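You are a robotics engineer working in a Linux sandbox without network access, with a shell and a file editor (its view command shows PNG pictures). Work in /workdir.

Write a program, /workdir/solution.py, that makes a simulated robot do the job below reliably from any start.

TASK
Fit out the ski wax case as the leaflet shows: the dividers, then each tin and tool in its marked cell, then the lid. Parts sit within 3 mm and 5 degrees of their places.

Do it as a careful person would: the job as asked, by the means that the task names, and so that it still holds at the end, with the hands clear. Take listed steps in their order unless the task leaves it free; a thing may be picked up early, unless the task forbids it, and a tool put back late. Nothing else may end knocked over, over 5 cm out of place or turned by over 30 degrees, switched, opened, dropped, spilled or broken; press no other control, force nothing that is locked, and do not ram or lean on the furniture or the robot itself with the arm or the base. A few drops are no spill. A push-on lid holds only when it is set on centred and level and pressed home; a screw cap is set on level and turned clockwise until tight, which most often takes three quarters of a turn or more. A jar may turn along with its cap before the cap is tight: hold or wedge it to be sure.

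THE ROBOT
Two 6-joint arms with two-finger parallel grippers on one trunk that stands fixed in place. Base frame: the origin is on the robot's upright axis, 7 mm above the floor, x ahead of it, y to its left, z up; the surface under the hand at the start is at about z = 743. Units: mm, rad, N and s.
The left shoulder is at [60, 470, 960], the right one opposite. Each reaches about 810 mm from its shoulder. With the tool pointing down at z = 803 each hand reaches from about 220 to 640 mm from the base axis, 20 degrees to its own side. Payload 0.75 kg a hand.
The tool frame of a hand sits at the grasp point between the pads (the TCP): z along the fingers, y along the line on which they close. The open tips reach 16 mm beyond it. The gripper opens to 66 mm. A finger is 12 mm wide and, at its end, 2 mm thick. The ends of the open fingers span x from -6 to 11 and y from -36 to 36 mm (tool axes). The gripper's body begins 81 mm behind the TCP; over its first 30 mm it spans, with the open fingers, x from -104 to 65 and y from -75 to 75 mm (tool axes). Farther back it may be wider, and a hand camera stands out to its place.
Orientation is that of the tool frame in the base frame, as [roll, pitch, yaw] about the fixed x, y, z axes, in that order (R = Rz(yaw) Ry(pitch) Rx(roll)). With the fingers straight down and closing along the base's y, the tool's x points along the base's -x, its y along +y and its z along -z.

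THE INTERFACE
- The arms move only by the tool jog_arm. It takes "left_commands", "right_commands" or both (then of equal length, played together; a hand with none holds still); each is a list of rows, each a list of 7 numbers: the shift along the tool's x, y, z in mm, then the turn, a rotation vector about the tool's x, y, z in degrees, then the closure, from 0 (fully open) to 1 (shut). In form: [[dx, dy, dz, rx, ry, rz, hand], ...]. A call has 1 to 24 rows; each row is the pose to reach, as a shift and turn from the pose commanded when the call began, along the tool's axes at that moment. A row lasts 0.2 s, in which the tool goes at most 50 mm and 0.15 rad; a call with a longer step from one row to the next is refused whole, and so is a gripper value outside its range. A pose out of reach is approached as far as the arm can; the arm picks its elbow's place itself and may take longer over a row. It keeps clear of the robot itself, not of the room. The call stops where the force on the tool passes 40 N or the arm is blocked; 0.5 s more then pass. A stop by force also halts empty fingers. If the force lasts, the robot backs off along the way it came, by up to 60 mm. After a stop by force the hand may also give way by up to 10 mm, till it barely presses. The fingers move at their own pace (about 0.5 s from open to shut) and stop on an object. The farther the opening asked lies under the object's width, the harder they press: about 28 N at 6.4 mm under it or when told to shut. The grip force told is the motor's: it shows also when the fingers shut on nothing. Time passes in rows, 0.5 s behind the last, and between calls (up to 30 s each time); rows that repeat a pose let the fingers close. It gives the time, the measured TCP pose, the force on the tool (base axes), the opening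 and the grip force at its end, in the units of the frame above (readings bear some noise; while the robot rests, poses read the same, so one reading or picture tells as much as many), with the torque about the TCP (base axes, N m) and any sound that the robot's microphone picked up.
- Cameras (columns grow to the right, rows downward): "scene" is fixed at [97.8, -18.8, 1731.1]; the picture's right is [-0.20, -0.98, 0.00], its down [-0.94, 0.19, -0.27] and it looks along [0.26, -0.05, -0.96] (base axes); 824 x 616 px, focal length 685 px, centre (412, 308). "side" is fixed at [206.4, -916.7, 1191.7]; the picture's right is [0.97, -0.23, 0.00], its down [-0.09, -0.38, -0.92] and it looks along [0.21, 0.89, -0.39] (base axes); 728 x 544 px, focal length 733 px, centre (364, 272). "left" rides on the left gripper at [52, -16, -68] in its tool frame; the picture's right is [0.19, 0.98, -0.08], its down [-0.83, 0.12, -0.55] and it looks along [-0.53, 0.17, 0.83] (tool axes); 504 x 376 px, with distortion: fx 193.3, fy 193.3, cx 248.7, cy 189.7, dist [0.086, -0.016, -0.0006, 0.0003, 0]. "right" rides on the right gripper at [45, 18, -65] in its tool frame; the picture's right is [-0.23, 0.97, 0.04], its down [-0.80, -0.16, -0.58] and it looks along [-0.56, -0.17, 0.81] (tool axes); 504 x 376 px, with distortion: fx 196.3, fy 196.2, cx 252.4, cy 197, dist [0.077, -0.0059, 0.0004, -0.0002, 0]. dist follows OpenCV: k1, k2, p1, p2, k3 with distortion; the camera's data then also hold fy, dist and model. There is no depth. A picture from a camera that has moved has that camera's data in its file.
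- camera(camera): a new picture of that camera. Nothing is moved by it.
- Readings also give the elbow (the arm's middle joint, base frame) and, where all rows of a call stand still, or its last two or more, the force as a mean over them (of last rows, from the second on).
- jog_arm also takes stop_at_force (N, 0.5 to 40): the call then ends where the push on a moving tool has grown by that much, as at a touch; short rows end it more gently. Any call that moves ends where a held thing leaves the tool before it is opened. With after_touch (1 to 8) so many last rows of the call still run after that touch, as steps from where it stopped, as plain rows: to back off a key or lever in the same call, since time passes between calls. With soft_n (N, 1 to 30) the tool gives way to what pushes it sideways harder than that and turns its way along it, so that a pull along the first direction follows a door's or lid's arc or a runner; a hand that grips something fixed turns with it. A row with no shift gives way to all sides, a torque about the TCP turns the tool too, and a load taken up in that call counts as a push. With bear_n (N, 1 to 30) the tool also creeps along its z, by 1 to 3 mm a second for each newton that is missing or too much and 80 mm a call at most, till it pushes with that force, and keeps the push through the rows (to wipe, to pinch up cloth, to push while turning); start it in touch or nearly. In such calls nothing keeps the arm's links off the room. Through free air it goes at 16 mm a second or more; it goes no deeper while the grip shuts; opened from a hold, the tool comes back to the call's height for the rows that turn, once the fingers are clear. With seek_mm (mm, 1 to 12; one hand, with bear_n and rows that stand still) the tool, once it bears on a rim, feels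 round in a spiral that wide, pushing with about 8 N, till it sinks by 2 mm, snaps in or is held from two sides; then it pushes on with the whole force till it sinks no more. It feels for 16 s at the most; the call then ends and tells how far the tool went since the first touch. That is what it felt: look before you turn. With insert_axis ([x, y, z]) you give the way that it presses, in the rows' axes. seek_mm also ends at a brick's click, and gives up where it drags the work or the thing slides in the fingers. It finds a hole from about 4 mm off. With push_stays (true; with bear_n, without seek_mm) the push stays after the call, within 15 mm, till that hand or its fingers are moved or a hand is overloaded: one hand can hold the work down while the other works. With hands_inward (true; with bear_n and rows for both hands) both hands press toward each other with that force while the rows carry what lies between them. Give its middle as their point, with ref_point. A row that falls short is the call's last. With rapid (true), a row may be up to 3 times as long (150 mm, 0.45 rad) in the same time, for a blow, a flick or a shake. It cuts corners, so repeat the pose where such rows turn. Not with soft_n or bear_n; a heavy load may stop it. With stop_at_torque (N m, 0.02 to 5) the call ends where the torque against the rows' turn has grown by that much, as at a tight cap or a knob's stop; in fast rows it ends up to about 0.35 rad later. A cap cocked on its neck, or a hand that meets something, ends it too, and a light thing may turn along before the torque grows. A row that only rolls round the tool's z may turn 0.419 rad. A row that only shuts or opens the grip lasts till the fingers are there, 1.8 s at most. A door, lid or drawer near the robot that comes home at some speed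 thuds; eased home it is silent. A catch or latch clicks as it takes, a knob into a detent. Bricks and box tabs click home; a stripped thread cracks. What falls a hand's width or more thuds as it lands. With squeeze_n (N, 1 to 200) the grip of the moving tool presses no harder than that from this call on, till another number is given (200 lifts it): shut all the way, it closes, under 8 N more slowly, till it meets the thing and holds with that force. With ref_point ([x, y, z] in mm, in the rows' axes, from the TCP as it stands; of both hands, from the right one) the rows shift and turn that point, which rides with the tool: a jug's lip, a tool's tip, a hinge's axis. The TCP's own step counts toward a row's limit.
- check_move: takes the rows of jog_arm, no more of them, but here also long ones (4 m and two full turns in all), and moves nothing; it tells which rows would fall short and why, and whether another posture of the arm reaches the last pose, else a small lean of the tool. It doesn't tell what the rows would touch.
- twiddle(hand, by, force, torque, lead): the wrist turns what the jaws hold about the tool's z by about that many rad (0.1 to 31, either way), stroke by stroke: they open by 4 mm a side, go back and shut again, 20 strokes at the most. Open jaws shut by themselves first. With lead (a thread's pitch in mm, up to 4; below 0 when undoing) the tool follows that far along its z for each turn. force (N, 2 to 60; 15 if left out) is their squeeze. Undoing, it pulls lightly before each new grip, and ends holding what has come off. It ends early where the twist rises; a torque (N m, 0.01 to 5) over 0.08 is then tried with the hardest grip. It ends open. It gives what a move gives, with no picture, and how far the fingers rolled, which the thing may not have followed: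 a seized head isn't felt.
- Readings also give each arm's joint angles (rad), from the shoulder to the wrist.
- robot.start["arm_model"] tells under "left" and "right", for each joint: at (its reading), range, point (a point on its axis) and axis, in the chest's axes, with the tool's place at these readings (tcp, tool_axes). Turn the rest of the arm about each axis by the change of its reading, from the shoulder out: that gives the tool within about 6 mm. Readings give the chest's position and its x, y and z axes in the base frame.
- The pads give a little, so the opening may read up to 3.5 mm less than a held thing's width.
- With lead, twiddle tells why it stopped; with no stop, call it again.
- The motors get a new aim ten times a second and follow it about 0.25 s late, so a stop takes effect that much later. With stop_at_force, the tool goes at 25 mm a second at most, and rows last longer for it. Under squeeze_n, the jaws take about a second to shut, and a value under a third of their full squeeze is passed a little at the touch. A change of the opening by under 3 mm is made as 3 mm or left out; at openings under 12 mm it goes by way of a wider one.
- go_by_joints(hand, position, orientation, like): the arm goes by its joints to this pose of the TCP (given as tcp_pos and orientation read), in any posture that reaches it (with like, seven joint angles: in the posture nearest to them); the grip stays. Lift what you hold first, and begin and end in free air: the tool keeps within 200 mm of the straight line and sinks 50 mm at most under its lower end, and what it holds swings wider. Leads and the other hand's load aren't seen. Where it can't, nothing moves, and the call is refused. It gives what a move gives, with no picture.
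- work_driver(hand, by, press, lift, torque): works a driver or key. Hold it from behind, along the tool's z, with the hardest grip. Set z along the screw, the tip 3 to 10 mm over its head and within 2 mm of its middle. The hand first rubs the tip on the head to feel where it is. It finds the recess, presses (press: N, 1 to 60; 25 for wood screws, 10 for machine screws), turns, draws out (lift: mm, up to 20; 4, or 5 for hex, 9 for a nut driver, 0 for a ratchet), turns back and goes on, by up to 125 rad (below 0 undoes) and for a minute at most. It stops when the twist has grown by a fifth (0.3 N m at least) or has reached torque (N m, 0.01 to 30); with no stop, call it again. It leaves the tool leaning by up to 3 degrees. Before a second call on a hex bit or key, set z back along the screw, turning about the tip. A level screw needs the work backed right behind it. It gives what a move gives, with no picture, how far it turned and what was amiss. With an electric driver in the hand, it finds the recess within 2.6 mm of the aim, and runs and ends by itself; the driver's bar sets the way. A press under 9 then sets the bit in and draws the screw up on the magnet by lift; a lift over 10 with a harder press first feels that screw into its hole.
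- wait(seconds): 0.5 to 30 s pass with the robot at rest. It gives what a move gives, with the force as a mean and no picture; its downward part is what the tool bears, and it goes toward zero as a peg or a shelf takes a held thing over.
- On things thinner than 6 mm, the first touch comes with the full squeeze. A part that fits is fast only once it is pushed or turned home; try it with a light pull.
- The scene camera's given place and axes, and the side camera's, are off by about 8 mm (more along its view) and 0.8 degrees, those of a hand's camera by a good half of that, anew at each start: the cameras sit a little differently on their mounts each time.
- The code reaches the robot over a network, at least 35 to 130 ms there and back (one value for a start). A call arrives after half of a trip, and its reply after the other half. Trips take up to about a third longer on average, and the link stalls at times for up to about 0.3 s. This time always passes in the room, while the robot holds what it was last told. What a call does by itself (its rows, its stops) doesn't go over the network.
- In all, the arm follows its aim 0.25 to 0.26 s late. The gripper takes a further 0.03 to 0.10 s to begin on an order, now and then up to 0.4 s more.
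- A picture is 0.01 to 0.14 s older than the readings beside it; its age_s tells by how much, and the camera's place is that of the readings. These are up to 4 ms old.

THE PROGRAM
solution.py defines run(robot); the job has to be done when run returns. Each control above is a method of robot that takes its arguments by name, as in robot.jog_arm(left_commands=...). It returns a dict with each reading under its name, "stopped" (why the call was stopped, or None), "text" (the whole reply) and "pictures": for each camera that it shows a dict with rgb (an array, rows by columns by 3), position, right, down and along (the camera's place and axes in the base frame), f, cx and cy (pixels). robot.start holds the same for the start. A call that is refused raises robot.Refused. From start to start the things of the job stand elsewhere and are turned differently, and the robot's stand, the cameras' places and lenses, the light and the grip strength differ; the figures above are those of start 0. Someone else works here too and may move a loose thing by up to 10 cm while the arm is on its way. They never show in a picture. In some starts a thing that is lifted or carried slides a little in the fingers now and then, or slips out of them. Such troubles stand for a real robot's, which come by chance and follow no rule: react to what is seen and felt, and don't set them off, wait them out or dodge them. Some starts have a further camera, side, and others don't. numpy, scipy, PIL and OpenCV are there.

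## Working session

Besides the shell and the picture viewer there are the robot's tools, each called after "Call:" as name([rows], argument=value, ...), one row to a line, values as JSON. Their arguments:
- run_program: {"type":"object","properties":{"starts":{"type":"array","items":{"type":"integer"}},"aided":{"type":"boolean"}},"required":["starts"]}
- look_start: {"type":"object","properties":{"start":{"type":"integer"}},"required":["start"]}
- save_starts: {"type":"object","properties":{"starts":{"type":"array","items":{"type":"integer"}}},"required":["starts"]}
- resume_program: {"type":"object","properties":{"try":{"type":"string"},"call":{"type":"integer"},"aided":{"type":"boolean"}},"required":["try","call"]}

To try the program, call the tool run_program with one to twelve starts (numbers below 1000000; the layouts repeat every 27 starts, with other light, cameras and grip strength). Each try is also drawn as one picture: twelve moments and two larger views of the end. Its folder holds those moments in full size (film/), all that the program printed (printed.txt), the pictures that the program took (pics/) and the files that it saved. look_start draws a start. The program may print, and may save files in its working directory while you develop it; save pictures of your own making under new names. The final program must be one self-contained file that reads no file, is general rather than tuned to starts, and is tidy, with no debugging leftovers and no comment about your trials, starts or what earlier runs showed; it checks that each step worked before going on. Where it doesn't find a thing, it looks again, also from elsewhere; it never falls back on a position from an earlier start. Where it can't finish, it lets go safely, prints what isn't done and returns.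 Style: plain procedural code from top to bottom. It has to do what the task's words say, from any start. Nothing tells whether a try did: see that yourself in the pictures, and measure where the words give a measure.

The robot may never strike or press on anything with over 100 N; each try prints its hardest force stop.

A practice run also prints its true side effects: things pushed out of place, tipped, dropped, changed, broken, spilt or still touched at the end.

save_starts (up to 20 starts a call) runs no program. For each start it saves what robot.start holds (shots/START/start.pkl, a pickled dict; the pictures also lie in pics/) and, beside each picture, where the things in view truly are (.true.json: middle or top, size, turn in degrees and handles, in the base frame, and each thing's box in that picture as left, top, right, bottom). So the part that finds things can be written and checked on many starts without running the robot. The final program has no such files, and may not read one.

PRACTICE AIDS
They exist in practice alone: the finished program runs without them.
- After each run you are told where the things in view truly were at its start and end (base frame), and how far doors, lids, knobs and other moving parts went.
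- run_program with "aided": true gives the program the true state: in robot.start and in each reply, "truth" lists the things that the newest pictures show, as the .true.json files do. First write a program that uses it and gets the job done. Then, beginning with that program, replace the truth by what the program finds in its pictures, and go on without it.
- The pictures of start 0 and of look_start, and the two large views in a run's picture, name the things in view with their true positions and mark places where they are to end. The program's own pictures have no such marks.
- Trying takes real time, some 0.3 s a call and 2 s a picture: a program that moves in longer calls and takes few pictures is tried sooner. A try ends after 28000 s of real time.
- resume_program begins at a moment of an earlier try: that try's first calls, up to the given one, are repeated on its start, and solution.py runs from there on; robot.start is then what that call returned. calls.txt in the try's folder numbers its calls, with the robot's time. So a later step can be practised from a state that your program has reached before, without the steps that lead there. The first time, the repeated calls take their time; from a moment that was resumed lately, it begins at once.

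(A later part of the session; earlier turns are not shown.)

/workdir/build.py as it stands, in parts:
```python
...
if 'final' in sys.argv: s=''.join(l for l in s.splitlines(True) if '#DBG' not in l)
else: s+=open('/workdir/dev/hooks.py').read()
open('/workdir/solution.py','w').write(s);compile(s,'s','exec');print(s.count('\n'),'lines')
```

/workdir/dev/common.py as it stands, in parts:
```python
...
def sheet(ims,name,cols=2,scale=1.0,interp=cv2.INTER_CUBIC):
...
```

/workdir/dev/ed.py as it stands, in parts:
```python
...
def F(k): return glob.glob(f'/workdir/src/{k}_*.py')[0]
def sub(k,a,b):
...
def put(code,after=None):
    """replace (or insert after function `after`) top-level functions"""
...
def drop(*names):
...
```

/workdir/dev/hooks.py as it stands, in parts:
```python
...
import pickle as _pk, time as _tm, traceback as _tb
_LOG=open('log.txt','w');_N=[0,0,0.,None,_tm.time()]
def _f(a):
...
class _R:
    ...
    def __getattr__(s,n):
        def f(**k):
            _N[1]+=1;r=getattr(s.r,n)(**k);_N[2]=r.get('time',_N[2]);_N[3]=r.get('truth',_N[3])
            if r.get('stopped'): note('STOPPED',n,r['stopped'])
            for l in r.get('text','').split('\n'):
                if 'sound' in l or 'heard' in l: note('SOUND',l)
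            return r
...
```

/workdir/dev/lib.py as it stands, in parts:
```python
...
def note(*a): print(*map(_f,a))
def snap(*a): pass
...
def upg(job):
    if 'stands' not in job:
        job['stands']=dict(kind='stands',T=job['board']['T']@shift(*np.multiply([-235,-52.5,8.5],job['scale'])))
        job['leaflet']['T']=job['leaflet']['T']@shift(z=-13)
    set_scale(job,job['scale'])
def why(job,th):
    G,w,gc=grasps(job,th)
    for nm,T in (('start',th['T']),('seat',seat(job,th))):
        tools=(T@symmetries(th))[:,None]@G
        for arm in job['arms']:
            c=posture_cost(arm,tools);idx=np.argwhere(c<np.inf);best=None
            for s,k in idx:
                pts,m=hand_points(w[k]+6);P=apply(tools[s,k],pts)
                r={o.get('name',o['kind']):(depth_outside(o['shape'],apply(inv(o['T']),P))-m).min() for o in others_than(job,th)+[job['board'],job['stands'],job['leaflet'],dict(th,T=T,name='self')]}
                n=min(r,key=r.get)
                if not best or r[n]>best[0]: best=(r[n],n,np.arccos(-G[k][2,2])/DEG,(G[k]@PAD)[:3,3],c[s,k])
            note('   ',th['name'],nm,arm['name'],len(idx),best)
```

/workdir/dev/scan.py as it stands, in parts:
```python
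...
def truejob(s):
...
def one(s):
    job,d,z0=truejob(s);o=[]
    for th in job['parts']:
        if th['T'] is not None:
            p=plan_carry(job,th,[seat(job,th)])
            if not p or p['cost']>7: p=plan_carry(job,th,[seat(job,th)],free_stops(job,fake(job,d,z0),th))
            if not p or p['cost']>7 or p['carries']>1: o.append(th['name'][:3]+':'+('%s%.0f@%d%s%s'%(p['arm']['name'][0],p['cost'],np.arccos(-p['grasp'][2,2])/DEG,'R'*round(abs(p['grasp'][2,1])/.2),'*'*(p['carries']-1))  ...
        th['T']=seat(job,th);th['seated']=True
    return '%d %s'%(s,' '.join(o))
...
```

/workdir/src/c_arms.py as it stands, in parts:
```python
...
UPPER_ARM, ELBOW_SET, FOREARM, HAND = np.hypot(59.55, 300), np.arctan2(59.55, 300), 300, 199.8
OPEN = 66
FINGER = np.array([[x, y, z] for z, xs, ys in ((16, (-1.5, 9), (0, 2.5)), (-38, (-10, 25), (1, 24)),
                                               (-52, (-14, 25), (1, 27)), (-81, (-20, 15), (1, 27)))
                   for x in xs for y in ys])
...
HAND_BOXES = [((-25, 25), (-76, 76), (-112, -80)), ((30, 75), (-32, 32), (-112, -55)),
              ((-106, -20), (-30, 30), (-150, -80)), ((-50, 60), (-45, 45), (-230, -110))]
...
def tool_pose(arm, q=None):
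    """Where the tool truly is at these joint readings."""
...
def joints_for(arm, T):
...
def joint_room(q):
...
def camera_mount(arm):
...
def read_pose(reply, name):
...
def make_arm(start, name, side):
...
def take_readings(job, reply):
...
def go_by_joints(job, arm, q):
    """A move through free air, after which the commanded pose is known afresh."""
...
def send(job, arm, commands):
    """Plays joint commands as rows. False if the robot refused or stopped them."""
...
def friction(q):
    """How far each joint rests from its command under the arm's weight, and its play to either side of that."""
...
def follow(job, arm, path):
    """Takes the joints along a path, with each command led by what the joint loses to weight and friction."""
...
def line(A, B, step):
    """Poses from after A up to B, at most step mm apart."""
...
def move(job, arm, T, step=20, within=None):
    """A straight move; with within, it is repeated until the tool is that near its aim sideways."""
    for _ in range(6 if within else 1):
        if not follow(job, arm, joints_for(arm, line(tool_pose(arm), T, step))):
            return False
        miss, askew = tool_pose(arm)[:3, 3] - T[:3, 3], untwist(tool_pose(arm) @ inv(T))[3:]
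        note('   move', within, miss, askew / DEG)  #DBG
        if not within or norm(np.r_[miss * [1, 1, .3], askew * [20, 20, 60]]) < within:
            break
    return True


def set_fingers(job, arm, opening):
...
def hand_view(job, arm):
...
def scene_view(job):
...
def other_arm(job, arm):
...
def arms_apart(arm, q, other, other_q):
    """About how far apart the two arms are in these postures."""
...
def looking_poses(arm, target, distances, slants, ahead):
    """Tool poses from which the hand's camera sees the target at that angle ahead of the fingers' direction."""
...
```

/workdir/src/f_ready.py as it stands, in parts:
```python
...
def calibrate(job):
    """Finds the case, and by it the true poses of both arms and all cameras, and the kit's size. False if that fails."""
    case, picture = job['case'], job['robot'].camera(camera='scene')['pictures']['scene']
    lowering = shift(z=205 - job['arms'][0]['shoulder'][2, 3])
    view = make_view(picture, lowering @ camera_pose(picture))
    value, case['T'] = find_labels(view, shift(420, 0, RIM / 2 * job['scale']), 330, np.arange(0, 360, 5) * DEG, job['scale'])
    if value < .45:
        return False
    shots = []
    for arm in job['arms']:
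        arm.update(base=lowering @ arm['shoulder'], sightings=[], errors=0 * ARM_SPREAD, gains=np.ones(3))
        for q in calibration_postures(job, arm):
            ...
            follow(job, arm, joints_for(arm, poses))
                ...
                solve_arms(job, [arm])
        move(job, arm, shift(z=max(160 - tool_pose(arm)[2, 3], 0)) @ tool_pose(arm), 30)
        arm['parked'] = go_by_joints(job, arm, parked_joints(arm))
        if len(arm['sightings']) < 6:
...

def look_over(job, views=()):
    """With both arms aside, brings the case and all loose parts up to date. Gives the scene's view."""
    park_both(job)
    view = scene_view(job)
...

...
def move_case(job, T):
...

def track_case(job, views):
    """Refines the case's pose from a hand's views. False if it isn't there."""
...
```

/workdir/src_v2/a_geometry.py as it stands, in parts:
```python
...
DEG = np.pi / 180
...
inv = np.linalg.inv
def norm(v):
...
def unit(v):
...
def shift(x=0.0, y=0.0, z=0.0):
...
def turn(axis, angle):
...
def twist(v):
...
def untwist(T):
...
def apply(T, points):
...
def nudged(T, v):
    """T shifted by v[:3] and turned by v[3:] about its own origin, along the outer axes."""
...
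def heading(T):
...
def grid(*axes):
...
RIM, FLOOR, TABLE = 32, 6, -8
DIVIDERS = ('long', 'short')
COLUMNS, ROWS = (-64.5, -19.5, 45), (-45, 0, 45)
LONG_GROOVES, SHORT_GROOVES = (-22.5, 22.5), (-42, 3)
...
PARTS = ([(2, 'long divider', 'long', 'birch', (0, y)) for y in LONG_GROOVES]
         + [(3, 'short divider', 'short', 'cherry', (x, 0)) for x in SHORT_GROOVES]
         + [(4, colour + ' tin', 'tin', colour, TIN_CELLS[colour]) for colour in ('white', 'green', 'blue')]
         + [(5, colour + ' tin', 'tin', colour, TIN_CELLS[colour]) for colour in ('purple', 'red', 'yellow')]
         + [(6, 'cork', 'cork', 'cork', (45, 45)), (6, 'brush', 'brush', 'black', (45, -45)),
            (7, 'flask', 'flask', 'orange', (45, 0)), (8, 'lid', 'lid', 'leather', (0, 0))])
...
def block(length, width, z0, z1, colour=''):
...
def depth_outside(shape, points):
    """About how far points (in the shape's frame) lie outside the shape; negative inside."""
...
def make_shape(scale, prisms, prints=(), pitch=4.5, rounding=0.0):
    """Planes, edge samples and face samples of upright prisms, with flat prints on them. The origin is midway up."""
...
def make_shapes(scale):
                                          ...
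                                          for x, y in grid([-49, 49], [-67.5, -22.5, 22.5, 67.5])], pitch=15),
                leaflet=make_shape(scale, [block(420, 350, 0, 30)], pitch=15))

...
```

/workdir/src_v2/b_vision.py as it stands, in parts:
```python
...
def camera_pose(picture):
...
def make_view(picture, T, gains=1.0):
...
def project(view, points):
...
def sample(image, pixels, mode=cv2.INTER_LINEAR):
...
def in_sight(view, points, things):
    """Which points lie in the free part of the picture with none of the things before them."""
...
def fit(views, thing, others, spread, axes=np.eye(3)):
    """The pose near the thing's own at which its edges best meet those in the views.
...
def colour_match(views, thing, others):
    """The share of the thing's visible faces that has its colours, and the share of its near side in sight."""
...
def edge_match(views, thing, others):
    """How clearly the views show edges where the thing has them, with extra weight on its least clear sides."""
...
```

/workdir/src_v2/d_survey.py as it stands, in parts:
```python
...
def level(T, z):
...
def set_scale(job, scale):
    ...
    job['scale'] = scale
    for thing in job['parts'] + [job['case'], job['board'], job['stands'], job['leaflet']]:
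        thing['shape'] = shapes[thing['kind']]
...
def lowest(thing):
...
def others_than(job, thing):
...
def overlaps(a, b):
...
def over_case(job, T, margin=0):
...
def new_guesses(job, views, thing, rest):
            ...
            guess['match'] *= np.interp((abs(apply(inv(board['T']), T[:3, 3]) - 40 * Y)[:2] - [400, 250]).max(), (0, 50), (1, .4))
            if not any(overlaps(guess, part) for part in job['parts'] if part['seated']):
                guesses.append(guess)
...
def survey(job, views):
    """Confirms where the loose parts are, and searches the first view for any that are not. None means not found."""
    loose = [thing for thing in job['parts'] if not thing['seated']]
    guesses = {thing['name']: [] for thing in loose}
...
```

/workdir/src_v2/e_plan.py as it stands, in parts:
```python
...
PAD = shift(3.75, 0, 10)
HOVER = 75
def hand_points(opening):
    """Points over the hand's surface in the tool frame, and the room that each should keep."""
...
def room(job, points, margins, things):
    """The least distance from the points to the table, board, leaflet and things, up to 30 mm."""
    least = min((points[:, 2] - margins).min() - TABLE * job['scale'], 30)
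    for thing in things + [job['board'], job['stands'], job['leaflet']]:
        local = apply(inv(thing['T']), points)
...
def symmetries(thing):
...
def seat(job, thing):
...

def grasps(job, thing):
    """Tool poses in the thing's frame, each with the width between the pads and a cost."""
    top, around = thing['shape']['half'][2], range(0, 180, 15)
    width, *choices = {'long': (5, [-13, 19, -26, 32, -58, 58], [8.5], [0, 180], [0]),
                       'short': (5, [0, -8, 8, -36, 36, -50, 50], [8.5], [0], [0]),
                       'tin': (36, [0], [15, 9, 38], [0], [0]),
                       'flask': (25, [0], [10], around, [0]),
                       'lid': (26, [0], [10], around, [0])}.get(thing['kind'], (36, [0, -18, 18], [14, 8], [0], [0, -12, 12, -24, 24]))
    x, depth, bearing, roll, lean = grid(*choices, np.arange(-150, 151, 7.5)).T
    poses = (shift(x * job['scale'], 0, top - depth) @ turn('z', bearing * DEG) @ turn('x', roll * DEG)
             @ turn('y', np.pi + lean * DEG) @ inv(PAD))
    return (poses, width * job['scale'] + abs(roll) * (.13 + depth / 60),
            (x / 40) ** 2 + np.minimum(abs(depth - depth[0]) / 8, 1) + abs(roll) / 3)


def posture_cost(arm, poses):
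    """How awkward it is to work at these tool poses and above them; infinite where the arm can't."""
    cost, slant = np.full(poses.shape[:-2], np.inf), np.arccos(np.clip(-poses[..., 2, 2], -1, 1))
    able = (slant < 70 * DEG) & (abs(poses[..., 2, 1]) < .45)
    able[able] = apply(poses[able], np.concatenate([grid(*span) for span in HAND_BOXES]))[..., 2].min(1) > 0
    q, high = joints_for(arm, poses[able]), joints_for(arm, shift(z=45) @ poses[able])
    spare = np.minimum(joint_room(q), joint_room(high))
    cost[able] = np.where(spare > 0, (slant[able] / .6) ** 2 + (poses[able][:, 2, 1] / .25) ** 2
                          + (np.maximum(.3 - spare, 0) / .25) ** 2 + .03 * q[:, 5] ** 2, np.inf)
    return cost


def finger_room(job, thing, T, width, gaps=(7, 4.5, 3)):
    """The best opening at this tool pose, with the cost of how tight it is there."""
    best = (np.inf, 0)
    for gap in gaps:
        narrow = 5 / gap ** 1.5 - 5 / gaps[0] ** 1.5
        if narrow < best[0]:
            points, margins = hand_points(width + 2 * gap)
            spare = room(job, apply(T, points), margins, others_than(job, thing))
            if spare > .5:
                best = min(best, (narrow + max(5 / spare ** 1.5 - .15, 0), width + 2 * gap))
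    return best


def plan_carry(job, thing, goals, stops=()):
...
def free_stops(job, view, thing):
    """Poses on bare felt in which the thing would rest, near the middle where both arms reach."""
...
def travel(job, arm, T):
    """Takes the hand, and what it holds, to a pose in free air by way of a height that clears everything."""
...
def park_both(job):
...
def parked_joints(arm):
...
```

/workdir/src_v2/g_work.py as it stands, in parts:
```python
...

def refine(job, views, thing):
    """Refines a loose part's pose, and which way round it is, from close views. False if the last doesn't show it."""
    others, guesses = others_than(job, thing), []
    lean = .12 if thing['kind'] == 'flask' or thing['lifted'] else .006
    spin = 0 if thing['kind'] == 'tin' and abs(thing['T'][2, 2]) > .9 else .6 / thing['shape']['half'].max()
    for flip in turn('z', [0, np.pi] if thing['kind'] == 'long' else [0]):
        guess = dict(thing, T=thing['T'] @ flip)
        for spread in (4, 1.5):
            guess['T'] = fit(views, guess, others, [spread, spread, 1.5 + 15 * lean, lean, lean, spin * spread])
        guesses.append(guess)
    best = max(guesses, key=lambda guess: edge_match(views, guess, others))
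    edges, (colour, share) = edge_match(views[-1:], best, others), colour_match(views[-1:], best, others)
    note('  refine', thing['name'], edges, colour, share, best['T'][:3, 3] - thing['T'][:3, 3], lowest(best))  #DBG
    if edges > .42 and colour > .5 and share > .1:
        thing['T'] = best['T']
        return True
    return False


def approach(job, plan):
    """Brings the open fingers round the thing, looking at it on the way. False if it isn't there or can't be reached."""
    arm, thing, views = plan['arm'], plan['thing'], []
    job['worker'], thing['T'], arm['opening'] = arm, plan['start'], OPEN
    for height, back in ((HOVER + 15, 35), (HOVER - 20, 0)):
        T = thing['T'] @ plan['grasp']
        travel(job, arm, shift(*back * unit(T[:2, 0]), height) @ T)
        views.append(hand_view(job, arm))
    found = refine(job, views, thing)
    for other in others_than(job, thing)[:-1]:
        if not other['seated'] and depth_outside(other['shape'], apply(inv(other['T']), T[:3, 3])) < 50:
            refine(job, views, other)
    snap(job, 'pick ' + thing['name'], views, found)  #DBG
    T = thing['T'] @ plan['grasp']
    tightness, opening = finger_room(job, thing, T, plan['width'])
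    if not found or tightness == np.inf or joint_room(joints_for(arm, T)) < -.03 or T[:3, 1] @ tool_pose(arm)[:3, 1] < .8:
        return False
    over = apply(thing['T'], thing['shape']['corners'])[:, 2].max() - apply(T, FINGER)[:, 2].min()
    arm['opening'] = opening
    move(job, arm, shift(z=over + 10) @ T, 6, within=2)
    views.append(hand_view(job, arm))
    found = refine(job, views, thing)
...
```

```bash
cd /workdir/dev && cat > t.py <<'E'
from ed import *
sub('a',"""                leaflet=make_shape(scale, [block(420, 350, 0, 30)], pitch=15))""","""                leaflet=make_shape(scale, [block(420, 350, 0, 30)], pitch=15),
                trunk=make_shape(1, [block(400, 1300, 0, 400)], pitch=99))""")
sub('a',"DIVIDERS = ('long', 'short')\n","DIVIDERS, FIXTURES = ('long', 'short'), ('board', 'stands', 'leaflet', 'trunk')\n")
sub('d',"job['parts'] + [job['case'], job['board'], job['stands'], job['leaflet']]","job['parts'] + [job[kind] for kind in FIXTURES + ('case',)]")
sub('d',"            if not any(overlaps(guess, part) for part in job['parts'] if part['seated']):","            if thing['kind'] == 'lid' or not any(overlaps(guess, part) for part in job['parts'] if part['seated']):")
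sub('d',"    loose = [thing for thing in job['parts'] if not thing['seated']]","    loose = [thing for thing in job['parts'] if not thing['seated'] and thing is not job['worker']['held']]")
sub('e',"things + [job['board'], job['stands'], job['leaflet']]","things + [job[kind] for kind in FIXTURES]")
sub('e',"to the table, board, leaflet and things","to the table, the fixtures and the things")
put('''
def grasps(job, thing):
    """Tool poses in the thing's frame, each with the width between the pads and a cost."""
    around = range(0, 180, 15)
    width, *choices = {'long': (5, [-13, 19, -26, 32, -58, 58], [8.5], [0, 180], [0]),
                       'short': (5, [0, -8, 8, -36, 36, -50, 50], [8.5], [0], [0]),
                       'tin': (36, [0], [15, 9, 38], [0], [0]),
                       'flask': (25, [0], [10], around, [0]),
                       'lid': (26, [0], [10], around, [0]),
                       }.get(thing['kind'], (36, [0, -18, 18], [14, 8], [0], [0, -12, 12, -24, 24, -33, 33]))
    x, depth, bearing, roll, lean = grid(*choices, np.arange(-150, 151, 7.5)).T
    poses = (shift(x * job['scale'], 0, thing['shape']['half'][2] - depth) @ turn('z', bearing * DEG)
             @ turn('x', roll * DEG) @ turn('y', np.pi + lean * DEG) @ inv(PAD))
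    widths = width * job['scale'] + abs(roll) * (.13 + depth / 60)
    costs = (x / 40) ** 2 + np.minimum(abs(depth - depth[0]) / 8, 1) + abs(roll) / 3
    for k, width in enumerate(widths):
        points, margins = hand_points(width + 4)
        if (depth_outside(thing['shape'], apply(poses[k], points[::2])) < margins[::2]).any():
            costs[k] = np.inf
    return poses[costs < np.inf], widths[costs < np.inf], costs[costs < np.inf]


def posture_cost(arm, poses):
    """How awkward it is to work at these tool poses and above them; infinite where the arm can't."""
    cost, slant = np.full(poses.shape[:-2], np.inf), np.arccos(np.clip(-poses[..., 2, 2], -1, 1))
    able = (slant < 70 * DEG) & (abs(poses[..., 2, 1]) < .6)
    able[able] = apply(poses[able], np.concatenate([grid(*span) for span in HAND_BOXES]))[..., 2].min(1) > 0
    q, high = joints_for(arm, poses[able]), joints_for(arm, shift(z=45) @ poses[able])
    spare = np.minimum(joint_room(q), joint_room(high))
    cost[able] = np.where(spare > 0, (slant[able] / .6) ** 2 + (poses[able][:, 2, 1] / .25) ** 2
                          + (np.maximum(.35 - spare, 0) / .2) ** 2 + .03 * q[:, 5] ** 2, np.inf)
    return cost


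def plan_carry(job, thing, goals, stops=()):
    """The first carry on the cheapest way to one of the goals; the thing may be set down at the stops. Or None.

    Each setback that the thing has had stirs the costs more, so that another hand or grasp gets its turn."""
    G, widths, grasp_costs = grasps(job, thing)
    worker, rng = job['worker'], np.random.default_rng(thing['setbacks'])
    if worker['held']:
        G, widths, grasp_costs = np.r_[G, [inv(worker['hold'])]], np.r_[widths, worker['width']], np.r_[grasp_costs, 0]
    places = np.array([thing['T'], *goals, *stops])[:, None] @ symmetries(thing)
    tools = places[:, :, None] @ G
    costs = np.stack([posture_cost(arm, tools) + grasp_costs / 2 for arm in job['arms']], -1)
    costs += .4 * thing['setbacks'] * (rng.random((len(G), 2)) + rng.random(2))
    if worker['held']:
        costs[0] = np.inf
        costs[0, 0, -1, int(worker is job['arms'][1])] = 0
    is_goal, openings = np.isin(range(len(places)), range(1, len(goals) + 1)), {}
    while True:
        reach, to_go = costs.min(1), np.where(is_goal, 0, np.inf)
        for _ in range(5 if len(stops) else 1):
            onward = (reach + to_go[:, None, None])[1:]
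            total = reach + onward.min(0, initial=np.inf)
            to_go = np.where(is_goal, 0, total.min((1, 2)) + 3)
        if to_go[0] == np.inf:
            return None
        place, way = 0, []
        while not is_goal[place]:
            k, arm = np.unravel_index(total[place].argmin(), total.shape[1:])
            for place in (place, 1 + onward[:, k, arm].argmin()):
                way.append(((place, costs[place, :, k, arm].argmin(), k), arm))
        untried = {key for key, _ in way if key not in openings}
        for key in untried:
            tightness, openings[key] = finger_room(job, thing, tools[key], widths[key[2]],
                                                   (5, 3, 2) if is_goal[key[0]] else (7, 4.5, 3))
            costs[key] += tightness + (9 if is_goal[key[0]] and abs(G[key[2], 2, 1]) > .1 else 0)
        if not untried:
            (start, arm), (end, _) = way[:2]
            return dict(thing=thing, arm=job['arms'][arm], grasp=G[start[2]], width=widths[start[2]],
                        start=places[start[:2]], goal=places[end[:2]], release=openings[end], cost=to_go[0] - 3)


def park(job, arm):
    """Takes the arm aside, out of the scene camera's view and the other arm's way."""
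    if not arm['parked']:
        travel(job, arm, tool_pose(arm, parked_joints(arm)))
        arm['parked'] = go_by_joints(job, arm, parked_joints(arm))


def aim_camera(job, arm, target, slants, dislike, other_postures):
    """Brings the hand's camera to where it sees the target, from a direction that it doesn't dislike much."""
    poses = looking_poses(arm, target, (190, 230, 280, 340, 410), np.multiply(slants, DEG), 20 * DEG)
    q, eyes = joints_for(arm, poses), (poses @ camera_mount(arm))[:, :3, 3] - target
    points, margins = hand_points(OPEN)
    costs = norm(eyes) / 100 + 2 * abs(poses[:, 2, 1]) + .05 * q[:, 5] ** 2 + dislike(unit(eyes))
    able = (joint_room(q) > .08) & (apply(poses, points[::5])[..., 2].min(1) > 95) & (costs < 10)
    for k in sorted(np.flatnonzero(able), key=lambda k: costs[k]):
        gaps = (arms_apart(arm, mine, other_arm(job, arm), theirs)
                for mine in np.linspace(q[k], arm['q'], 8) for theirs in other_postures)
        if all(gap > 20 for gap in gaps) and room(job, apply(poses[k], points), margins, others_than(job, None)) > 20:
            note('  aim_camera', arm['name'], eyes[k], costs[k])  #DBG
            arm['opening'] = OPEN
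            return travel(job, arm, poses[k])
    return False


def stand_by(job, arm, goal):
    """Brings the other hand's camera to where it sees the held thing go to its goal."""
    kind = arm['held']['kind']
    target = np.r_[(goal[:2, 3] + job['case']['T'][:2, 3]) / 2, 40]
    working = joints_for(arm, shift(z=np.array([0, HOVER])) @ goal @ inv(arm['hold']))

    def dislike(eyes):
        along = (eyes @ goal[:3, 0]) ** 2
        return 3 * along * (kind in DIVIDERS) + 6 * abs(along - (eyes @ goal[:3, 1]) ** 2) * (kind == 'lid')

    return aim_camera(job, other_arm(job, arm), target, (58, 68) if kind == 'lid' else (45, 58), dislike, working)


def glance(job, target, slants, side=Z):
    """A view of the target from about that side, by whichever hand gets there; as a list that may be empty."""
    for arm in sorted(job['arms'], key=lambda arm: norm(arm['base'][:3, 3] - target - 150 * side)):
        other = other_arm(job, arm)
        park(job, other)
        if aim_camera(job, arm, target, slants, lambda eyes: 10 * (1 - eyes @ side), [other['q']]):
            return [hand_view(job, arm)]
    return []
''',after='park_both')
sub('e',"""            points, margins = hand_points(width + 2 * gap)
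            spare = room(job, apply(T, points), margins, others_than(job, thing))""","""            points, margins = hand_points(width + 2 * gap)
            spare = room(job, apply(T, points), margins, others_than(job, thing))""")
drop('track_case')
put('''
def look_over(job):
    """With both arms aside, brings the case and all parts up to date. Gives the scene's view."""
    park_both(job)
    still_held(job['worker'])
    view = scene_view(job)
    find_case(job, view)
    for thing in job['parts']:
        if thing['seated'] and thing['kind'] not in DIVIDERS:
            colour, share = colour_match([view], thing, others_than(job, thing))
            thing['seated'] = share < .3 or max(colour, edge_match([view], thing, others_than(job, thing))) > .35
            if not thing['seated']: note('UNSEATED', thing['name'])  #DBG
    survey(job, [view] + job.pop('vain look', []))
    snap(job, 'survey', [view], [round(t['match'], 2) for t in job['parts'] if not t['seated']])  #DBG
    return view


def look_closer(job, view, thing):
    """Searches the table with the hands' cameras for a thing that the scene's view doesn't show well."""
    spots = grid([-230, 230, 0], [130, -70], [20])
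    for target in apply(job['board']['T'], np.roll(spots, -thing['setbacks'], 0)):
        if thing['match'] < .35:
            survey(job, glance(job, target, (0, 15, 30, 45)) + [view])
            snap(job, 'closer', [view], thing['name'], thing['match'])  #DBG


def find_case(job, view):
    """Checks in the scene's view that the case is where it was, and searches round there if not."""
    case = job['case']

    def trial(T, spread):
        others = [dict(thing, T=T @ inv(case['T']) @ thing['T']) if thing['seated'] else thing
                  for thing in others_than(job, case)]
        guess = dict(case, T=fit([view], dict(case, T=T), others, [spread, spread, 0, 0, 0, spread / 150]))
        return edge_match([view], guess, others) * colour_match([view], guess, others)[0], guess['T']

    if job['parts'][-1]['T'] is not None and over_case(job, job['parts'][-1]['T']):
        return
    value, T = trial(case['T'], 3)
    note('find_case', value, untwist(inv(case['T']) @ T))  #DBG
    if value < .42:
        starts = [nudged(case['T'], [x, y, 0, 0, 0, angle]) for x, y, angle in
                  grid(range(-100, 101, 25), range(-100, 101, 25), np.arange(-.5, .51, .25)) if np.hypot(x, y) < 115]
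        found, elsewhere = trial(max((trial(start, 12) for start in starts), key=lambda entry: entry[0])[1], 3)
        note('SEARCHED', found, untwist(inv(case['T']) @ elsewhere))  #DBG
        T = elsewhere if found > value + .08 else T
    if norm(apply(T - case['T'], case['shape']['corners'])).max() > 3:
        move_case(job, T)
''',after='look_over')
s=open(F('g')).read()
s=s[:s.index('def refine')]+'''def refine(job, views, thing):
    """Refines a loose part's pose, and which way round it is, from close views. False if the last doesn't show it."""
    others, guesses, kind, upright = others_than(job, thing), [], thing['kind'], abs(thing['T'][2, 2]) > .7
    lean = .12 if kind == 'flask' or thing['lifted'] or not upright else .006
    spin = 0 if kind == 'tin' and upright else .6 / thing['shape']['half'].max()
    for angle in (0, np.pi) if kind == 'long' or not upright and kind not in ('tin', 'cork') else (0,):
        guess = dict(thing, T=thing['T'] @ turn('xyz'[abs(thing['T'][2, :3]).argmax()], angle))
        for spread in (4, 1.5):
            guess['T'] = fit(views, guess, others, [spread, spread, 1.5 + 15 * lean, lean, lean, spin * spread])
        guesses.append(guess)
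    best = max(guesses, key=lambda guess: edge_match(views, guess, others) + .3 * colour_match(views, guess, others)[0])
    edges, (colour, share) = edge_match(views[-1:], best, others), colour_match(views[-1:], best, others)
    note('  refine', thing['name'], edges, colour, share, best['T'][:3, 3] - thing['T'][:3, 3], lowest(best))  #DBG
    found = edges > (.3 if kind in DIVIDERS else .42) and colour > .5 and share > .1
    if found:
        thing['T'] = best['T']
    return found


def tell_ends(job, thing):
    """Looks at both ends of a fallen tin, and takes the one with the stronger print for its top."""
    views = [view for end in (1, -1) for view in glance(job, thing['T'][:3, 3], (45, 58), end * thing['T'][:3, 2])]
    if views:
        refine(job, views, thing)
    contrasts = []
    for end in (1, -1):
        points = apply(thing['T'], grid(*[np.linspace(-8, 8, 11)] * 2, [end * (thing['shape']['half'][2] + .3)]))
        found = []
        for view in views:
            seen = in_sight(view, points, others_than(job, thing))
            if seen.mean() > .7 and end * thing['T'][:3, 2] @ unit(view['T'][:3, 3] - points[0]) > .25:
                rgb = sample(cv2.GaussianBlur(view['rgb'], (0, 0), .6), project(view, points[seen]))
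                dark, light = np.percentile(rgb, [5, 95], axis=0)
                found.append((light - dark).max() / (light.max() + 20))
        contrasts.append(max(found, default=.15))
    if contrasts[1] > contrasts[0]:
        thing['T'] = thing['T'] @ turn('x', np.pi)
    snap(job, 'ends ' + thing['name'], views, contrasts)  #DBG


def approach(job, plan):
    """Brings the open fingers round the thing, looking at it on the way. False if it isn't there or can't be reached."""
    arm, thing, views = plan['arm'], plan['thing'], []
    park(job, other_arm(job, arm))
    job['worker'], thing['T'], arm['opening'] = arm, plan['start'], OPEN
    T = thing['T'] @ plan['grasp']
    for height, back in ((HOVER + 15, 35), (HOVER - 20, 0)):
        travel(job, arm, shift(*back * unit(T[:2, 0]), height) @ T)
        views.append(hand_view(job, arm))
    found = refine(job, views, thing)
    for other in others_than(job, thing)[:-1]:
        if not other['seated'] and depth_outside(other['shape'], apply(inv(other['T']), T[:3, 3])) < 50:
            refine(job, views, other)
    snap(job, 'pick ' + thing['name'], views, found)  #DBG
    if not found:
        job['vain look'] = views[-1:]
    elif norm((thing['T'] - seat(job, thing))[:3, 3]) < 4:
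        check_seat(job, views, thing)
    T = thing['T'] @ plan['grasp']
    tightness, opening = finger_room(job, thing, T, plan['width'])
    in_reach = tightness < np.inf and joint_room(joints_for(arm, T)) > -.05 and T[:3, 1] @ tool_pose(arm)[:3, 1] > .8
    if not found or not in_reach or thing['seated']:
        return False
    over = apply(thing['T'], thing['shape']['corners'])[:, 2].max() - apply(T, FINGER)[:, 2].min()
    arm['opening'] = opening
    move(job, arm, shift(z=over + 10 + abs(T[2, 1]) * opening / 2) @ T, 6, within=2)
    views.append(hand_view(job, arm))
    found = refine(job, views, thing)
    snap(job, 'last look', views[-1:], found)  #DBG
    T = thing['T'] @ plan['grasp']
    return found and move(job, arm, T, 4, within=1.5) and norm(tool_pose(arm)[:3, 3] - T[:3, 3]) < 4


def pick(job, plan):
    """Grips the thing and lifts it. False if the hand comes up empty."""
    arm, thing = plan['arm'], plan['thing']
    if approach(job, plan):
        opening = arm['opening']
        set_fingers(job, arm, 0)
        slid = untwist(inv(tool_pose(arm)) @ thing['T'] @ plan['grasp'])
        note('  gripped', arm['width'], plan['width'], slid)  #DBG
        if -4 - 24 * abs(plan['grasp'][2, 1]) < arm['width'] - plan['width'] < 3:
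            arm.update(held=thing, hold=twist(slid * [1, 0, 1, 0, 1, 0]) @ inv(plan['grasp']), origin=thing['T'], misses=0)
            thing['lifted'] = True
            work_loose(job, arm)
        else:
            set_fingers(job, arm, opening)
    rise(job, arm, HOVER + (plan['start'] @ plan['grasp'])[2, 3])
    return still_held(arm)


def rise(job, arm, z):
    T = tool_pose(arm)
    move(job, arm, shift(z=max(z - T[2, 3], 0)) @ T, 15)


def work_loose(job, arm):
    """Lifts the held thing a little, twisting it to and fro where it sticks."""
    T = tool_pose(arm)
    move(job, arm, shift(z=14) @ T, 5)
    for angle in (.04, .07, .1):
        if tool_pose(arm)[2, 3] < T[2, 3] + 10 and still_held(arm):
            note('  stuck', tool_pose(arm)[2, 3] - T[2, 3], arm['force'])  #DBG
            poses = [nudged(T, [0, 0, 16, 0, 0, angle * np.sin(k * np.pi / 3)]) for k in range(1, 13)]
            follow(job, arm, joints_for(arm, np.array(poses)))


def still_held(arm):
    if arm['held'] and arm['width'] < (2.5 if arm['held']['kind'] in DIVIDERS else 8):
        note('LOST', arm['held']['name'], arm['held']['T'][:3, 3])  #DBG
        arm['held'] = None
    return arm['held'] is not None


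def track_held(job, arm, views):
    """Measures how the thing lies between the pads, where it may have slid or swung."""
    thing, pad = arm['held'], tool_pose(arm) @ PAD
    others, spin = others_than(job, thing), .02 if thing['kind'] in ('flask', 'lid') else .004

    def trial(roll, swing, spread):
        guess = dict(thing, T=pad @ turn('y', swing) @ inv(pad) @ thing['T'] @ turn('x', roll))
        slack = abs(roll) + .06 * (thing['kind'] == 'lid')
        spreads = [spread, .4 + 8 * slack, spread, .004 + slack / 3, spread / 50, spin]
        guess['T'] = fit(views, guess, others, spreads, pad[:3, :3])
        return edge_match(views, guess, others) - .0025 * spread ** 2, guess['T']

    skew = np.arcsin(arm['hold'][1, 2]) * np.sign(arm['hold'][1, 1])
    rolls = [0, skew / 2, skew] if abs(skew) > .05 else [0]
    trials = [trial(roll, 0, spread) for roll in rolls for spread in (.5, 4)]
    if max(value for value, _ in trials) < .55:
        trials += [trial(0, swing, 7) for swing in (-.6, -.3, 0, .3, .6)]
    value, T = max(trials, key=lambda entry: entry[0])
    note('  held', [t[0] for t in trials], untwist(inv(pad) @ T @ inv(thing['T']) @ pad) * [1, 1, 1, 57, 57, 57], arm['width'])  #DBG
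    thing['T'], arm['hold'] = T, inv(tool_pose(arm)) @ T


def watch(job, arm, thing):
    """Views from both hands, by which the case's pose is brought up to date. None if they don't show it near there."""
    case, others, covered = job['case'], others_than(job, job['case']), thing['kind'] == 'lid'
    views = [hand_view(job, one) for one in (arm, other_arm(job, arm)) if not one['parked']]
    for spread, view in itertools.product((2, 9), views[covered:]):
        T = fit([view], case, others, [spread, spread, 0, 0, 0, spread / 160])
        value, moved = edge_match([view], dict(case, T=T), others), norm((T - case['T'])[:3, 3])
        note('  track_case', view is views[0], value, untwist(inv(case['T']) @ T) * [1, 1, 1, 57, 57, 57])  #DBG
        if value > (.5 if view is views[0] or moved > 2.5 else .4):
            if view is views[0] or covered or moved > 2.5:
                move_case(job, T)
            break
    else:
        if not covered or lowest(thing) > RIM and len(views) > 1:
            snap(job, 'no case', views)  #DBG
            return None
    for view in views[1:]:
        T = fit([view], case, others, [1, 1, 1, .004, .004, .004])
        note('  side', edge_match([view], dict(case, T=T), others), untwist(inv(case['T']) @ T) * [1, 1, 1, 57, 57, 57])  #DBG
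        view['T'] = case['T'] @ inv(T) @ view['T']
    return views


def height_over(thing, goal):
    """How far the thing's highest-standing corner is above its place."""
    return apply(thing['T'] - goal, thing['shape']['corners'])[:, 2].max()


def sink(job, arm, goal, height, sway=0.0, step=2.5):
    """Takes the held thing steadily to a height over the goal, swaying it so that it finds its way."""
    if still_held(arm):
        start = arm['held']['T'][2, 3] - goal[2, 3]
        k = np.arange(24 if sway else min(int(abs(start - height) / step) + 2, 24))
        path = shift(sway * np.sin(.82 * k), sway * np.sin(.55 * k), np.linspace(start, height, len(k) + 1)[1:]) @ goal
        follow(job, arm, joints_for(arm, path @ inv(arm['hold'])))
    return still_held(arm)


def line_up(job, arm, goal, height):
    """Comes down to a height over the goal until the held thing arrives true. Gives the aim that brought it there."""
    thing, aim = arm['held'], goal
    for _ in range(5):
        sink(job, arm, aim, height + 9)
        sink(job, arm, aim, height, step=1)
        miss = untwist(inv(goal) @ thing['T']) * [1, 1, 0, 0, 0, 1]
        note('   line_up', untwist(inv(goal) @ thing['T']) * [1, 1, 1, 57, 57, 57])  #DBG
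        if max(abs(miss[0]), abs(miss[1]) + abs(miss[5]) * thing['shape']['half'][0]) < .6:
            break
        aim = aim @ twist(-.5 * miss / max(norm(miss), 1))
    return aim


def insert(job, arm, cell):
    """Lowers the held thing into its place stage by stage, backing up and swaying it where it catches."""
    thing, depth = arm['held'], (RIM - FLOOR) * job['scale']
    close_fit, aim, sway = thing['kind'] in DIVIDERS + ('lid',), HOVER, 0
    for _ in range(20):
        views = still_held(arm) and watch(job, arm, thing)
        if not views:
            break
        track_held(job, arm, views)
        goal = job['case']['T'] @ cell
        height = height_over(thing, goal)
        snap(job, 'insert ' + thing['name'], views, aim, sway)  #DBG
        note('  stage', aim, height, untwist(inv(goal) @ thing['T']) * [1, 1, 1, 57, 57, 57], arm['force'])  #DBG
        if aim < 0 and height < (7 if aim < -15 else 1.5):
            return True
        if aim < depth and height > max(aim + 4, 1.5):
            sway += .5
            sink(job, arm, goal, height + 4)
        elif aim > 0 and height < depth - 5:
            sway = 0
        if sway > 2.5 or joint_room(joints_for(arm, goal @ inv(arm['hold']))) < -.05:
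            note('GIVEUP', sway, joints_for(arm, goal @ inv(arm['hold'])))  #DBG
            break
        if aim == HOVER:
            aim = depth + 11
        elif height > depth - 5:
            aim = min(height, depth) - 6.5
            if close_fit and still_held(arm) and height_over(thing, goal) > depth:
                goal = line_up(job, arm, goal, depth + 2)
        else:
            aim = height - 12 if height > 14 and close_fit else -3 - min(14 * sway, 14) * (aim < 0)
        sink(job, arm, goal, aim, max(sway - .5, 0), 1 if close_fit else 2.5)
    return False


def let_go(job, arm, opening):
    arm['held'] = None
    send(job, arm, [arm['q'] + friction(arm['q'])[0]])
    set_fingers(job, arm, max(opening, arm['width'] + 5))
    T = tool_pose(arm)
    move(job, arm, shift(z=25) @ T, 5)
    move(job, arm, shift(z=HOVER) @ T, 20)
    set_fingers(job, arm, OPEN)


def check_seat(job, views, thing):
    """Marks the thing as seated if the views show it in its place."""
    others = others_than(job, thing)
    place = min(seat(job, thing) @ symmetries(thing), key=lambda T: norm(untwist(inv(T) @ thing['T'])[3:]))
    play = .5 if thing['kind'] in DIVIDERS else 1.2
    home = dict(thing, T=fit(views, dict(thing, T=place), others, [play, play, .4, .004, .004, play / 80]))
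    loose = dict(thing, T=fit(views, thing, others, [3, 3, 4, .06, .06, .03]))
    values = [edge_match(views, guess, others) for guess in (home, loose)]
    off = untwist(inv(place) @ loose['T'])
    thing['seated'] = (colour_match(views, home, others)[0] > .6 and values[0] > .4
                       and (values[0] > values[1] - .1 or norm(off[:3]) < 2.8 and norm(off[3:5]) < 4 * DEG))
    thing['T'] = (home if thing['seated'] else loose)['T']
    snap(job, 'placed ' + thing['name'], views, thing['seated'], values, off * [1, 1, 1, 57, 57, 57])  #DBG


def put_in(job, plan):
    """Takes the held thing to its seat and lets it go there; if it won't go in, lifts it clear again."""
    arm, thing, cell = plan['arm'], plan['thing'], inv(job['case']['T']) @ plan['goal']
    over = shift(z=HOVER - 20 * (thing['kind'] in DIVIDERS)) @ plan['goal'] @ inv(arm['hold'])
    travel(job, arm, over)
    if not still_held(arm):
        return
    stand_by(job, arm, plan['goal'])
    if insert(job, arm, cell):
        let_go(job, arm, plan['release'])
        views = watch(job, arm, thing)
        if views:
            check_seat(job, views, thing)
    elif still_held(arm):
        arm['misses'] += 1
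        sink(job, arm, level(thing['T'], thing['T'][2, 3]), 25)
        rise(job, arm, over[2, 3])


def put_down(job, plan):
    """Sets the held thing down on a free spot, unless that is out of reach as the thing now lies in the hand."""
    arm = plan['arm']
    for _ in range(2):
        travel(job, arm, shift(z=HOVER) @ plan['goal'] @ inv(arm['hold']))
        if not still_held(arm):
            return
        track_held(job, arm, [hand_view(job, arm)])
        snap(job, 'down ' + plan['thing']['name'], [hand_view(job, arm)])  #DBG
        T = plan['goal'] @ inv(arm['hold'])
        if joint_room(joints_for(arm, T)) < -.1 or finger_room(job, plan['thing'], T, arm['width'], [1])[0] == np.inf:
            return
    sink(job, arm, plan['goal'], 8, step=10)
    sink(job, arm, plan['goal'], -3)
    let_go(job, arm, plan['release'])


# ---------------------------------------------------------------- the job

def choose_carry(job, view, things):
    """The next carry: straight to a seat if that is easy, else by way of a free spot, else of what is in the way."""
    plans, arm = [], job['worker']
    if arm['held'] and arm['misses'] > 1:
        return plan_carry(job, arm['held'], free_stops(job, view, arm['held']))
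    for thing in things:
        plans.append(plan_carry(job, thing, [seat(job, thing)]))
        if plans[-1] and plans[-1]['cost'] < 6:
            return plans[-1]
    plans += [plan_carry(job, thing, [seat(job, thing)], free_stops(job, view, thing)) for thing in things]
    if any(plans):
        return min(filter(None, plans), key=lambda plan: plan['cost'])
    if arm['held']:
        return plan_carry(job, arm['held'], free_stops(job, view, arm['held']))
    pairs = [(thing, other) for thing in things for other in others_than(job, thing)[:-1] if not other['seated']]
    for thing, other in sorted(pairs, key=lambda pair: norm((pair[0]['T'] - pair[1]['T'])[:3, 3])):
        if norm((thing['T'] - other['T'])[:3, 3]) < 170:
            stops = [T for T in free_stops(job, view, other) if norm((thing['T'] - T)[:3, 3]) > 170]
            plan = plan_carry(job, other, stops)
            if plan:
                return plan
    return None


def fit_out(job):
    """Carries one thing after another until all are seated, or the next one can't be."""
    while not all(thing['seated'] for thing in job['parts']):
        view, held = look_over(job), job['worker']['held']
        step = min(thing['step'] for thing in job['parts'] if not thing['seated'])
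        due = [held] if held else [thing for thing in job['parts'] if thing['step'] == step and not thing['seated']]
        due = sorted((thing for thing in due if thing['setbacks'] < 12), key=lambda thing: thing['setbacks'] // 3)
        if not due:
            return
        if not held:
            look_closer(job, view, max(due, key=lambda thing: thing['match']))
            for thing in due:
                if thing['kind'] == 'tin' and thing['T'] is not None and thing['T'][2, 2] < .7:
                    tell_ends(job, thing)
        plan = choose_carry(job, view, [thing for thing in due if thing['T'] is not None])
        note('PLAN', plan and [plan['thing']['name'], plan['arm']['name'], plan['cost'], 2 - over_case(job, plan['goal']), plan['release'], np.arccos(-plan['grasp'][2, 2]) / DEG, np.arcsin(plan['grasp'][2, 1]) / DEG, (plan['grasp'] @ PAD)[:3, 3]])  #DBG
        if plan and (held or pick(job, plan)):
            (put_in if over_case(job, plan['goal']) else put_down)(job, plan)
        for thing in due:
            if not plan or plan['thing'] is thing or plan['thing']['step'] != step:
                thing['setbacks'] += 1 if plan else 4


def finish(job):
    """Sets down what is still in a hand, and takes both hands clear."""
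    arm = job['worker']
    for _ in range(3):
        if still_held(arm):
            thing = arm['held']
            stops = free_stops(job, look_over(job), thing)
            if arm['held']:
                put_down(job, plan_carry(job, thing, stops) or dict(arm=arm, thing=thing, goal=arm['origin'], release=0))
    park_both(job)


def new_job(robot):
    start = robot.start
    arms = [make_arm(start, 'left', 1), make_arm(start, 'right', -1)]
    parts = [dict(zip(('step', 'name', 'kind', 'colour', 'cell'), part),
                  T=None, match=0, seated=False, lifted=False, setbacks=0) for part in PARTS]
    job = dict(robot=robot, arms=arms, worker=arms[0], parts=parts, **{kind: dict(kind=kind) for kind in FIXTURES},
               case=dict(name='case', kind='case', colour='walnut', seated=False))
    job['trunk']['T'] = shift(z=SHOULDER_HEIGHT - 310)
    set_scale(job, .96)
    take_readings(job, start)
    return job


def run(robot):
    job = new_job(robot)
    for arm in job['arms']:
        arm['command'] = arm['q']
        arm['parked'] = go_by_joints(job, arm, parked_joints(arm))
    if any(calibrate(job) for _ in range(3)):
        fit_out(job)
        finish(job)
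    else:
        print('The case was not found.')
    missing = [thing['name'] for thing in job['parts'] if not thing['seated']]
    print('Not in place: ' + ', '.join(missing) + '.' if missing else 'The case is fitted out and closed.')
'''
open(F('g'),'w').write(s)
sub('f',"shift(z=205 - ","shift(z=SHOULDER_HEIGHT - ")
sub('c',"OPEN = 66\n","OPEN, SHOULDER_HEIGHT = 66, 205\n")
sub('f',"        move(job, arm, shift(z=max(160 - tool_pose(arm)[2, 3], 0)) @ tool_pose(arm), 30)\n","        rise(job, arm, 160)\n")
sub('c',"        if not within or norm(np.r_[miss * [1, 1, .3], askew * [20, 20, 60]]) < within:","        if not within or norm(miss) > 15 or norm(np.r_[miss * [1, 1, .3], askew * [20, 20, 60]]) < within:")
E
python t.py
python - <<'E'
import re
s=open('/workdir/dev/lib.py').read()
s=s.replace("    set_scale(job,job['scale'])\ndef why","    job.setdefault('trunk',dict(kind='trunk',T=shift(z=-105)))\n    if not job.get('worker'): job['worker']=job['arms'][0]\n    for p in job['parts']: p.setdefault('setbacks',0)\n    set_scale(job,job['scale'])\ndef why").replace("job['leaflet'],dict(th","job['leaflet'],job['trunk'],dict(th")
open('/workdir/dev/lib.py','w').write(s)
s=open('/workdir/dev/scan.py').read()
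s=s.replace("p['carries']","(2-over_case(job,p['goal']))");open('/workdir/dev/scan.py','w').write(s)
s=open('/workdir/dev/hooks.py').read()
s=s.replace("                if 'sound' in l or 'heard' in l: note('SOUND',l)","                if n!='camera' and l.strip() and not l.startswith(('time','left_','right_','chest')) and l[:25] not in _SEEN: note('TEXT',l[:200]);_SEEN.add(l[:25]) if 'sound' not in l and 'short' not in l else 0").replace("_LOG=open","_SEEN=set();_LOG=open")
open('/workdir/dev/hooks.py','w').write(s)
E
time python scan.py
```

```text
0 sho:l5@7*
1 sho:l5@0*
2 
3 sho:l3@0*
4 
5 pur:l11@52*
6 
7 sho:l6@7*
8 pur:l14@59* yel:l4@15*
9 
10 red:l8@45*
11 
12 
13 bru:l20@53R*
14 sho:l4@0*
15 
16 bru:l7@37
17 bru:-----
18 
19 
20 pur:l7@37* yel:l4@15*
21 
22 
23 
24 
25 lon:l5@7* sho:l5@7* sho:l5@15* red:l6@22* cor:r24@32RR* bru:r14@25R*
26 sho:l3@7* red:l4@15*
real	1m0.338s
user	1m52.933s
sys	0m0.979s
```

```bash
cd /workdir/dev && cat > t.py <<'E'
from scan import *
for s in (17,44,13,40,25,52):
  job,d,z0=truejob(s)
  for nm in ('cork','brush'):
    th=[p for p in job['parts'] if p['name']==nm][0]
    if th['T'] is None: continue
    o=[]
    for a in job['arms']:
        r=th['T'][:2,3]-a['base'][:2,3];o+=[a['name'],round(norm(r)),round((np.arctan2(r[1],r[0])-heading(th['T']))/DEG%180)]
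    print(s,nm,th['T'][:3,3].round(),round(heading(th['T'])/DEG),o,round(job['scale'],3), apply(inv(job['case']['T']),th['T'][:3,3]).round())
job,d,z0=truejob(17);th=job['parts'][-3]
for k in range(12):
    p=plan_carry(job,th,[seat(job,th)]);print(k,p and (p['arm']['name'],p['cost']),end='; ')
    t=job['parts'][k];t['T']=seat(job,t);t['seated']=True
E
python t.py
```

```text
17 cork [622. 107.  24.] -77 ['left', 669, 44, 'right', 806, 123] 0.949 [-54. 142.   9.]
17 brush [646.   6.  24.] -77 ['left', 747, 39, 'right', 755, 116] 0.949 [ 50. 142.   9.]
44 cork [622. 108.  24.] -76 ['left', 668, 43, 'right', 806, 122] 0.949 [-51. 143.   9.]
44 brush [646.   6.  24.] -76 ['left', 747, 38, 'right', 755, 115] 0.949 [ 54. 141.   9.]
13 cork [592.  83.  25.] -81 ['left', 658, 45, 'right', 767, 127] 0.988 [-53. 148.   9.]
13 brush [608. -24.  25.] -81 ['left', 738, 39, 'right', 707, 120] 0.988 [ 55. 147.   9.]
40 cork [592.  83.  25.] -81 ['left', 658, 45, 'right', 767, 127] 0.988 [-53. 148.   9.]
40 brush [608. -24.  25.] -81 ['left', 738, 39, 'right', 707, 120] 0.988 [ 55. 147.   9.]
25 cork [615. -23.  24.] -84 ['left', 742, 42, 'right', 713, 123] 0.924 [-52. 138.   9.]
25 brush [ 627. -124.   24.] -84 ['left', 821, 38, 'right', 664, 115] 0.924 [ 50. 140.   9.]
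52 cork [615. -23.  24.] -84 ['left', 742, 42, 'right', 713, 123] 0.924 [-52. 138.   9.]
52 brush [ 627. -124.   24.] -84 ['left', 821, 38, 'right', 664, 115] 0.924 [ 50. 140.   9.]
0 None; 1 None; 2 None; 3 None; 4 None; 5 None; 6 None; 7 None; 8 None; 9 None; 10 None; 11 None; 
```

```bash
cd /workdir/dev && python - <<'E'
from ed import *
sub('e',"(36, [0, -18, 18], [14, 8]","(36, [0, -15, 15, -28, 28], [14, 8]")
E
cat > t.py <<'E'
from scan import *
job,d,z0=truejob(17);th=job['parts'][-3]
G,w,gc=grasps(job,th);roll=(np.arcsin(G[:,2,1])/DEG).round();print({r:int((roll==r).sum()) for r in set(roll)})
for k in range(11):
    t=job['parts'][k];t['T']=seat(job,t);t['seated']=True
why(job,th)
E
python t.py; time python scan.py 13 16 17 25 44 40 52
```

```text
{np.float64(0.0): 410, np.float64(33.0): 160, np.float64(-24.0): 275, np.float64(12.0): 365, np.float64(-12.0): 365, np.float64(24.0): 275, np.float64(-33.0): 160}
    brush start left 26 (0.48 white tin 43.55 [-26.6 0.0 15.7] 6.87)
    brush start right 0 None
    brush seat left 570 (3.00 self 30.00 [0.0 0.0 15.7] 0.94)
    brush seat right 796 (3.00 self 7.50 [0.0 0.0 15.7] 1.09)
13 bru:l18@46R*
16 bru:l8@44
17 bru:-----
25 lon:l5@7* sho:l5@7* sho:l5@15* red:l6@22* cor:r23@32RR* bru:r13@19R*
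44 bru:l37@49RR*
40 bru:l18@46R*
52 lon:l5@7* sho:l5@7* sho:l5@15* red:l6@22* cor:r22@32RR* bru:r13@19R*
real	0m30.981s
user	0m52.587s
sys	0m1.314s
```

```bash
cd /workdir/dev && cat > t.py <<'E'
from lib import *
ims=[]
for s,c in ((0,'side'),(2,'side'),(0,'scene'),(2,'scene'),(3,'side'),(4,'side'),(6,'side'),(7,'side')):
    d=start(s)
    if c not in d['pictures']: continue
    p=d['pictures'][c];v=make_view(p,camera_pose(p));v['rgb']=255*(v['rgb']/255)**.55
    T=read_pose(d,'right' if c=='side' else 'left');sc=2
    im=cv2.resize(v['rgb'].astype('u1'),None,fx=sc,fy=sc,interpolation=cv2.INTER_CUBIC)
    for span,col in zip(HAND_BOXES[:3],((255,0,0),(0,255,0),(0,255,255))):
        g=grid(*span);P=(project(v,apply(T,g))*sc).astype(int)
        for i in range(8):
            for j in range(i):
                if (g[i]!=g[j]).sum()==1: cv2.line(im,P[i],P[j],col,1)
    c=(project(v,apply(T,[0,0,-90.]))*sc).astype(int);im=np.pad(im,((400,400),(400,400),(0,0)))
    ims.append(im[c[1]+200:c[1]+600,c[0]+150:c[0]+650])
sheet(ims[:6],'a',3)
E
python t.py
```

```text
(no output)
```

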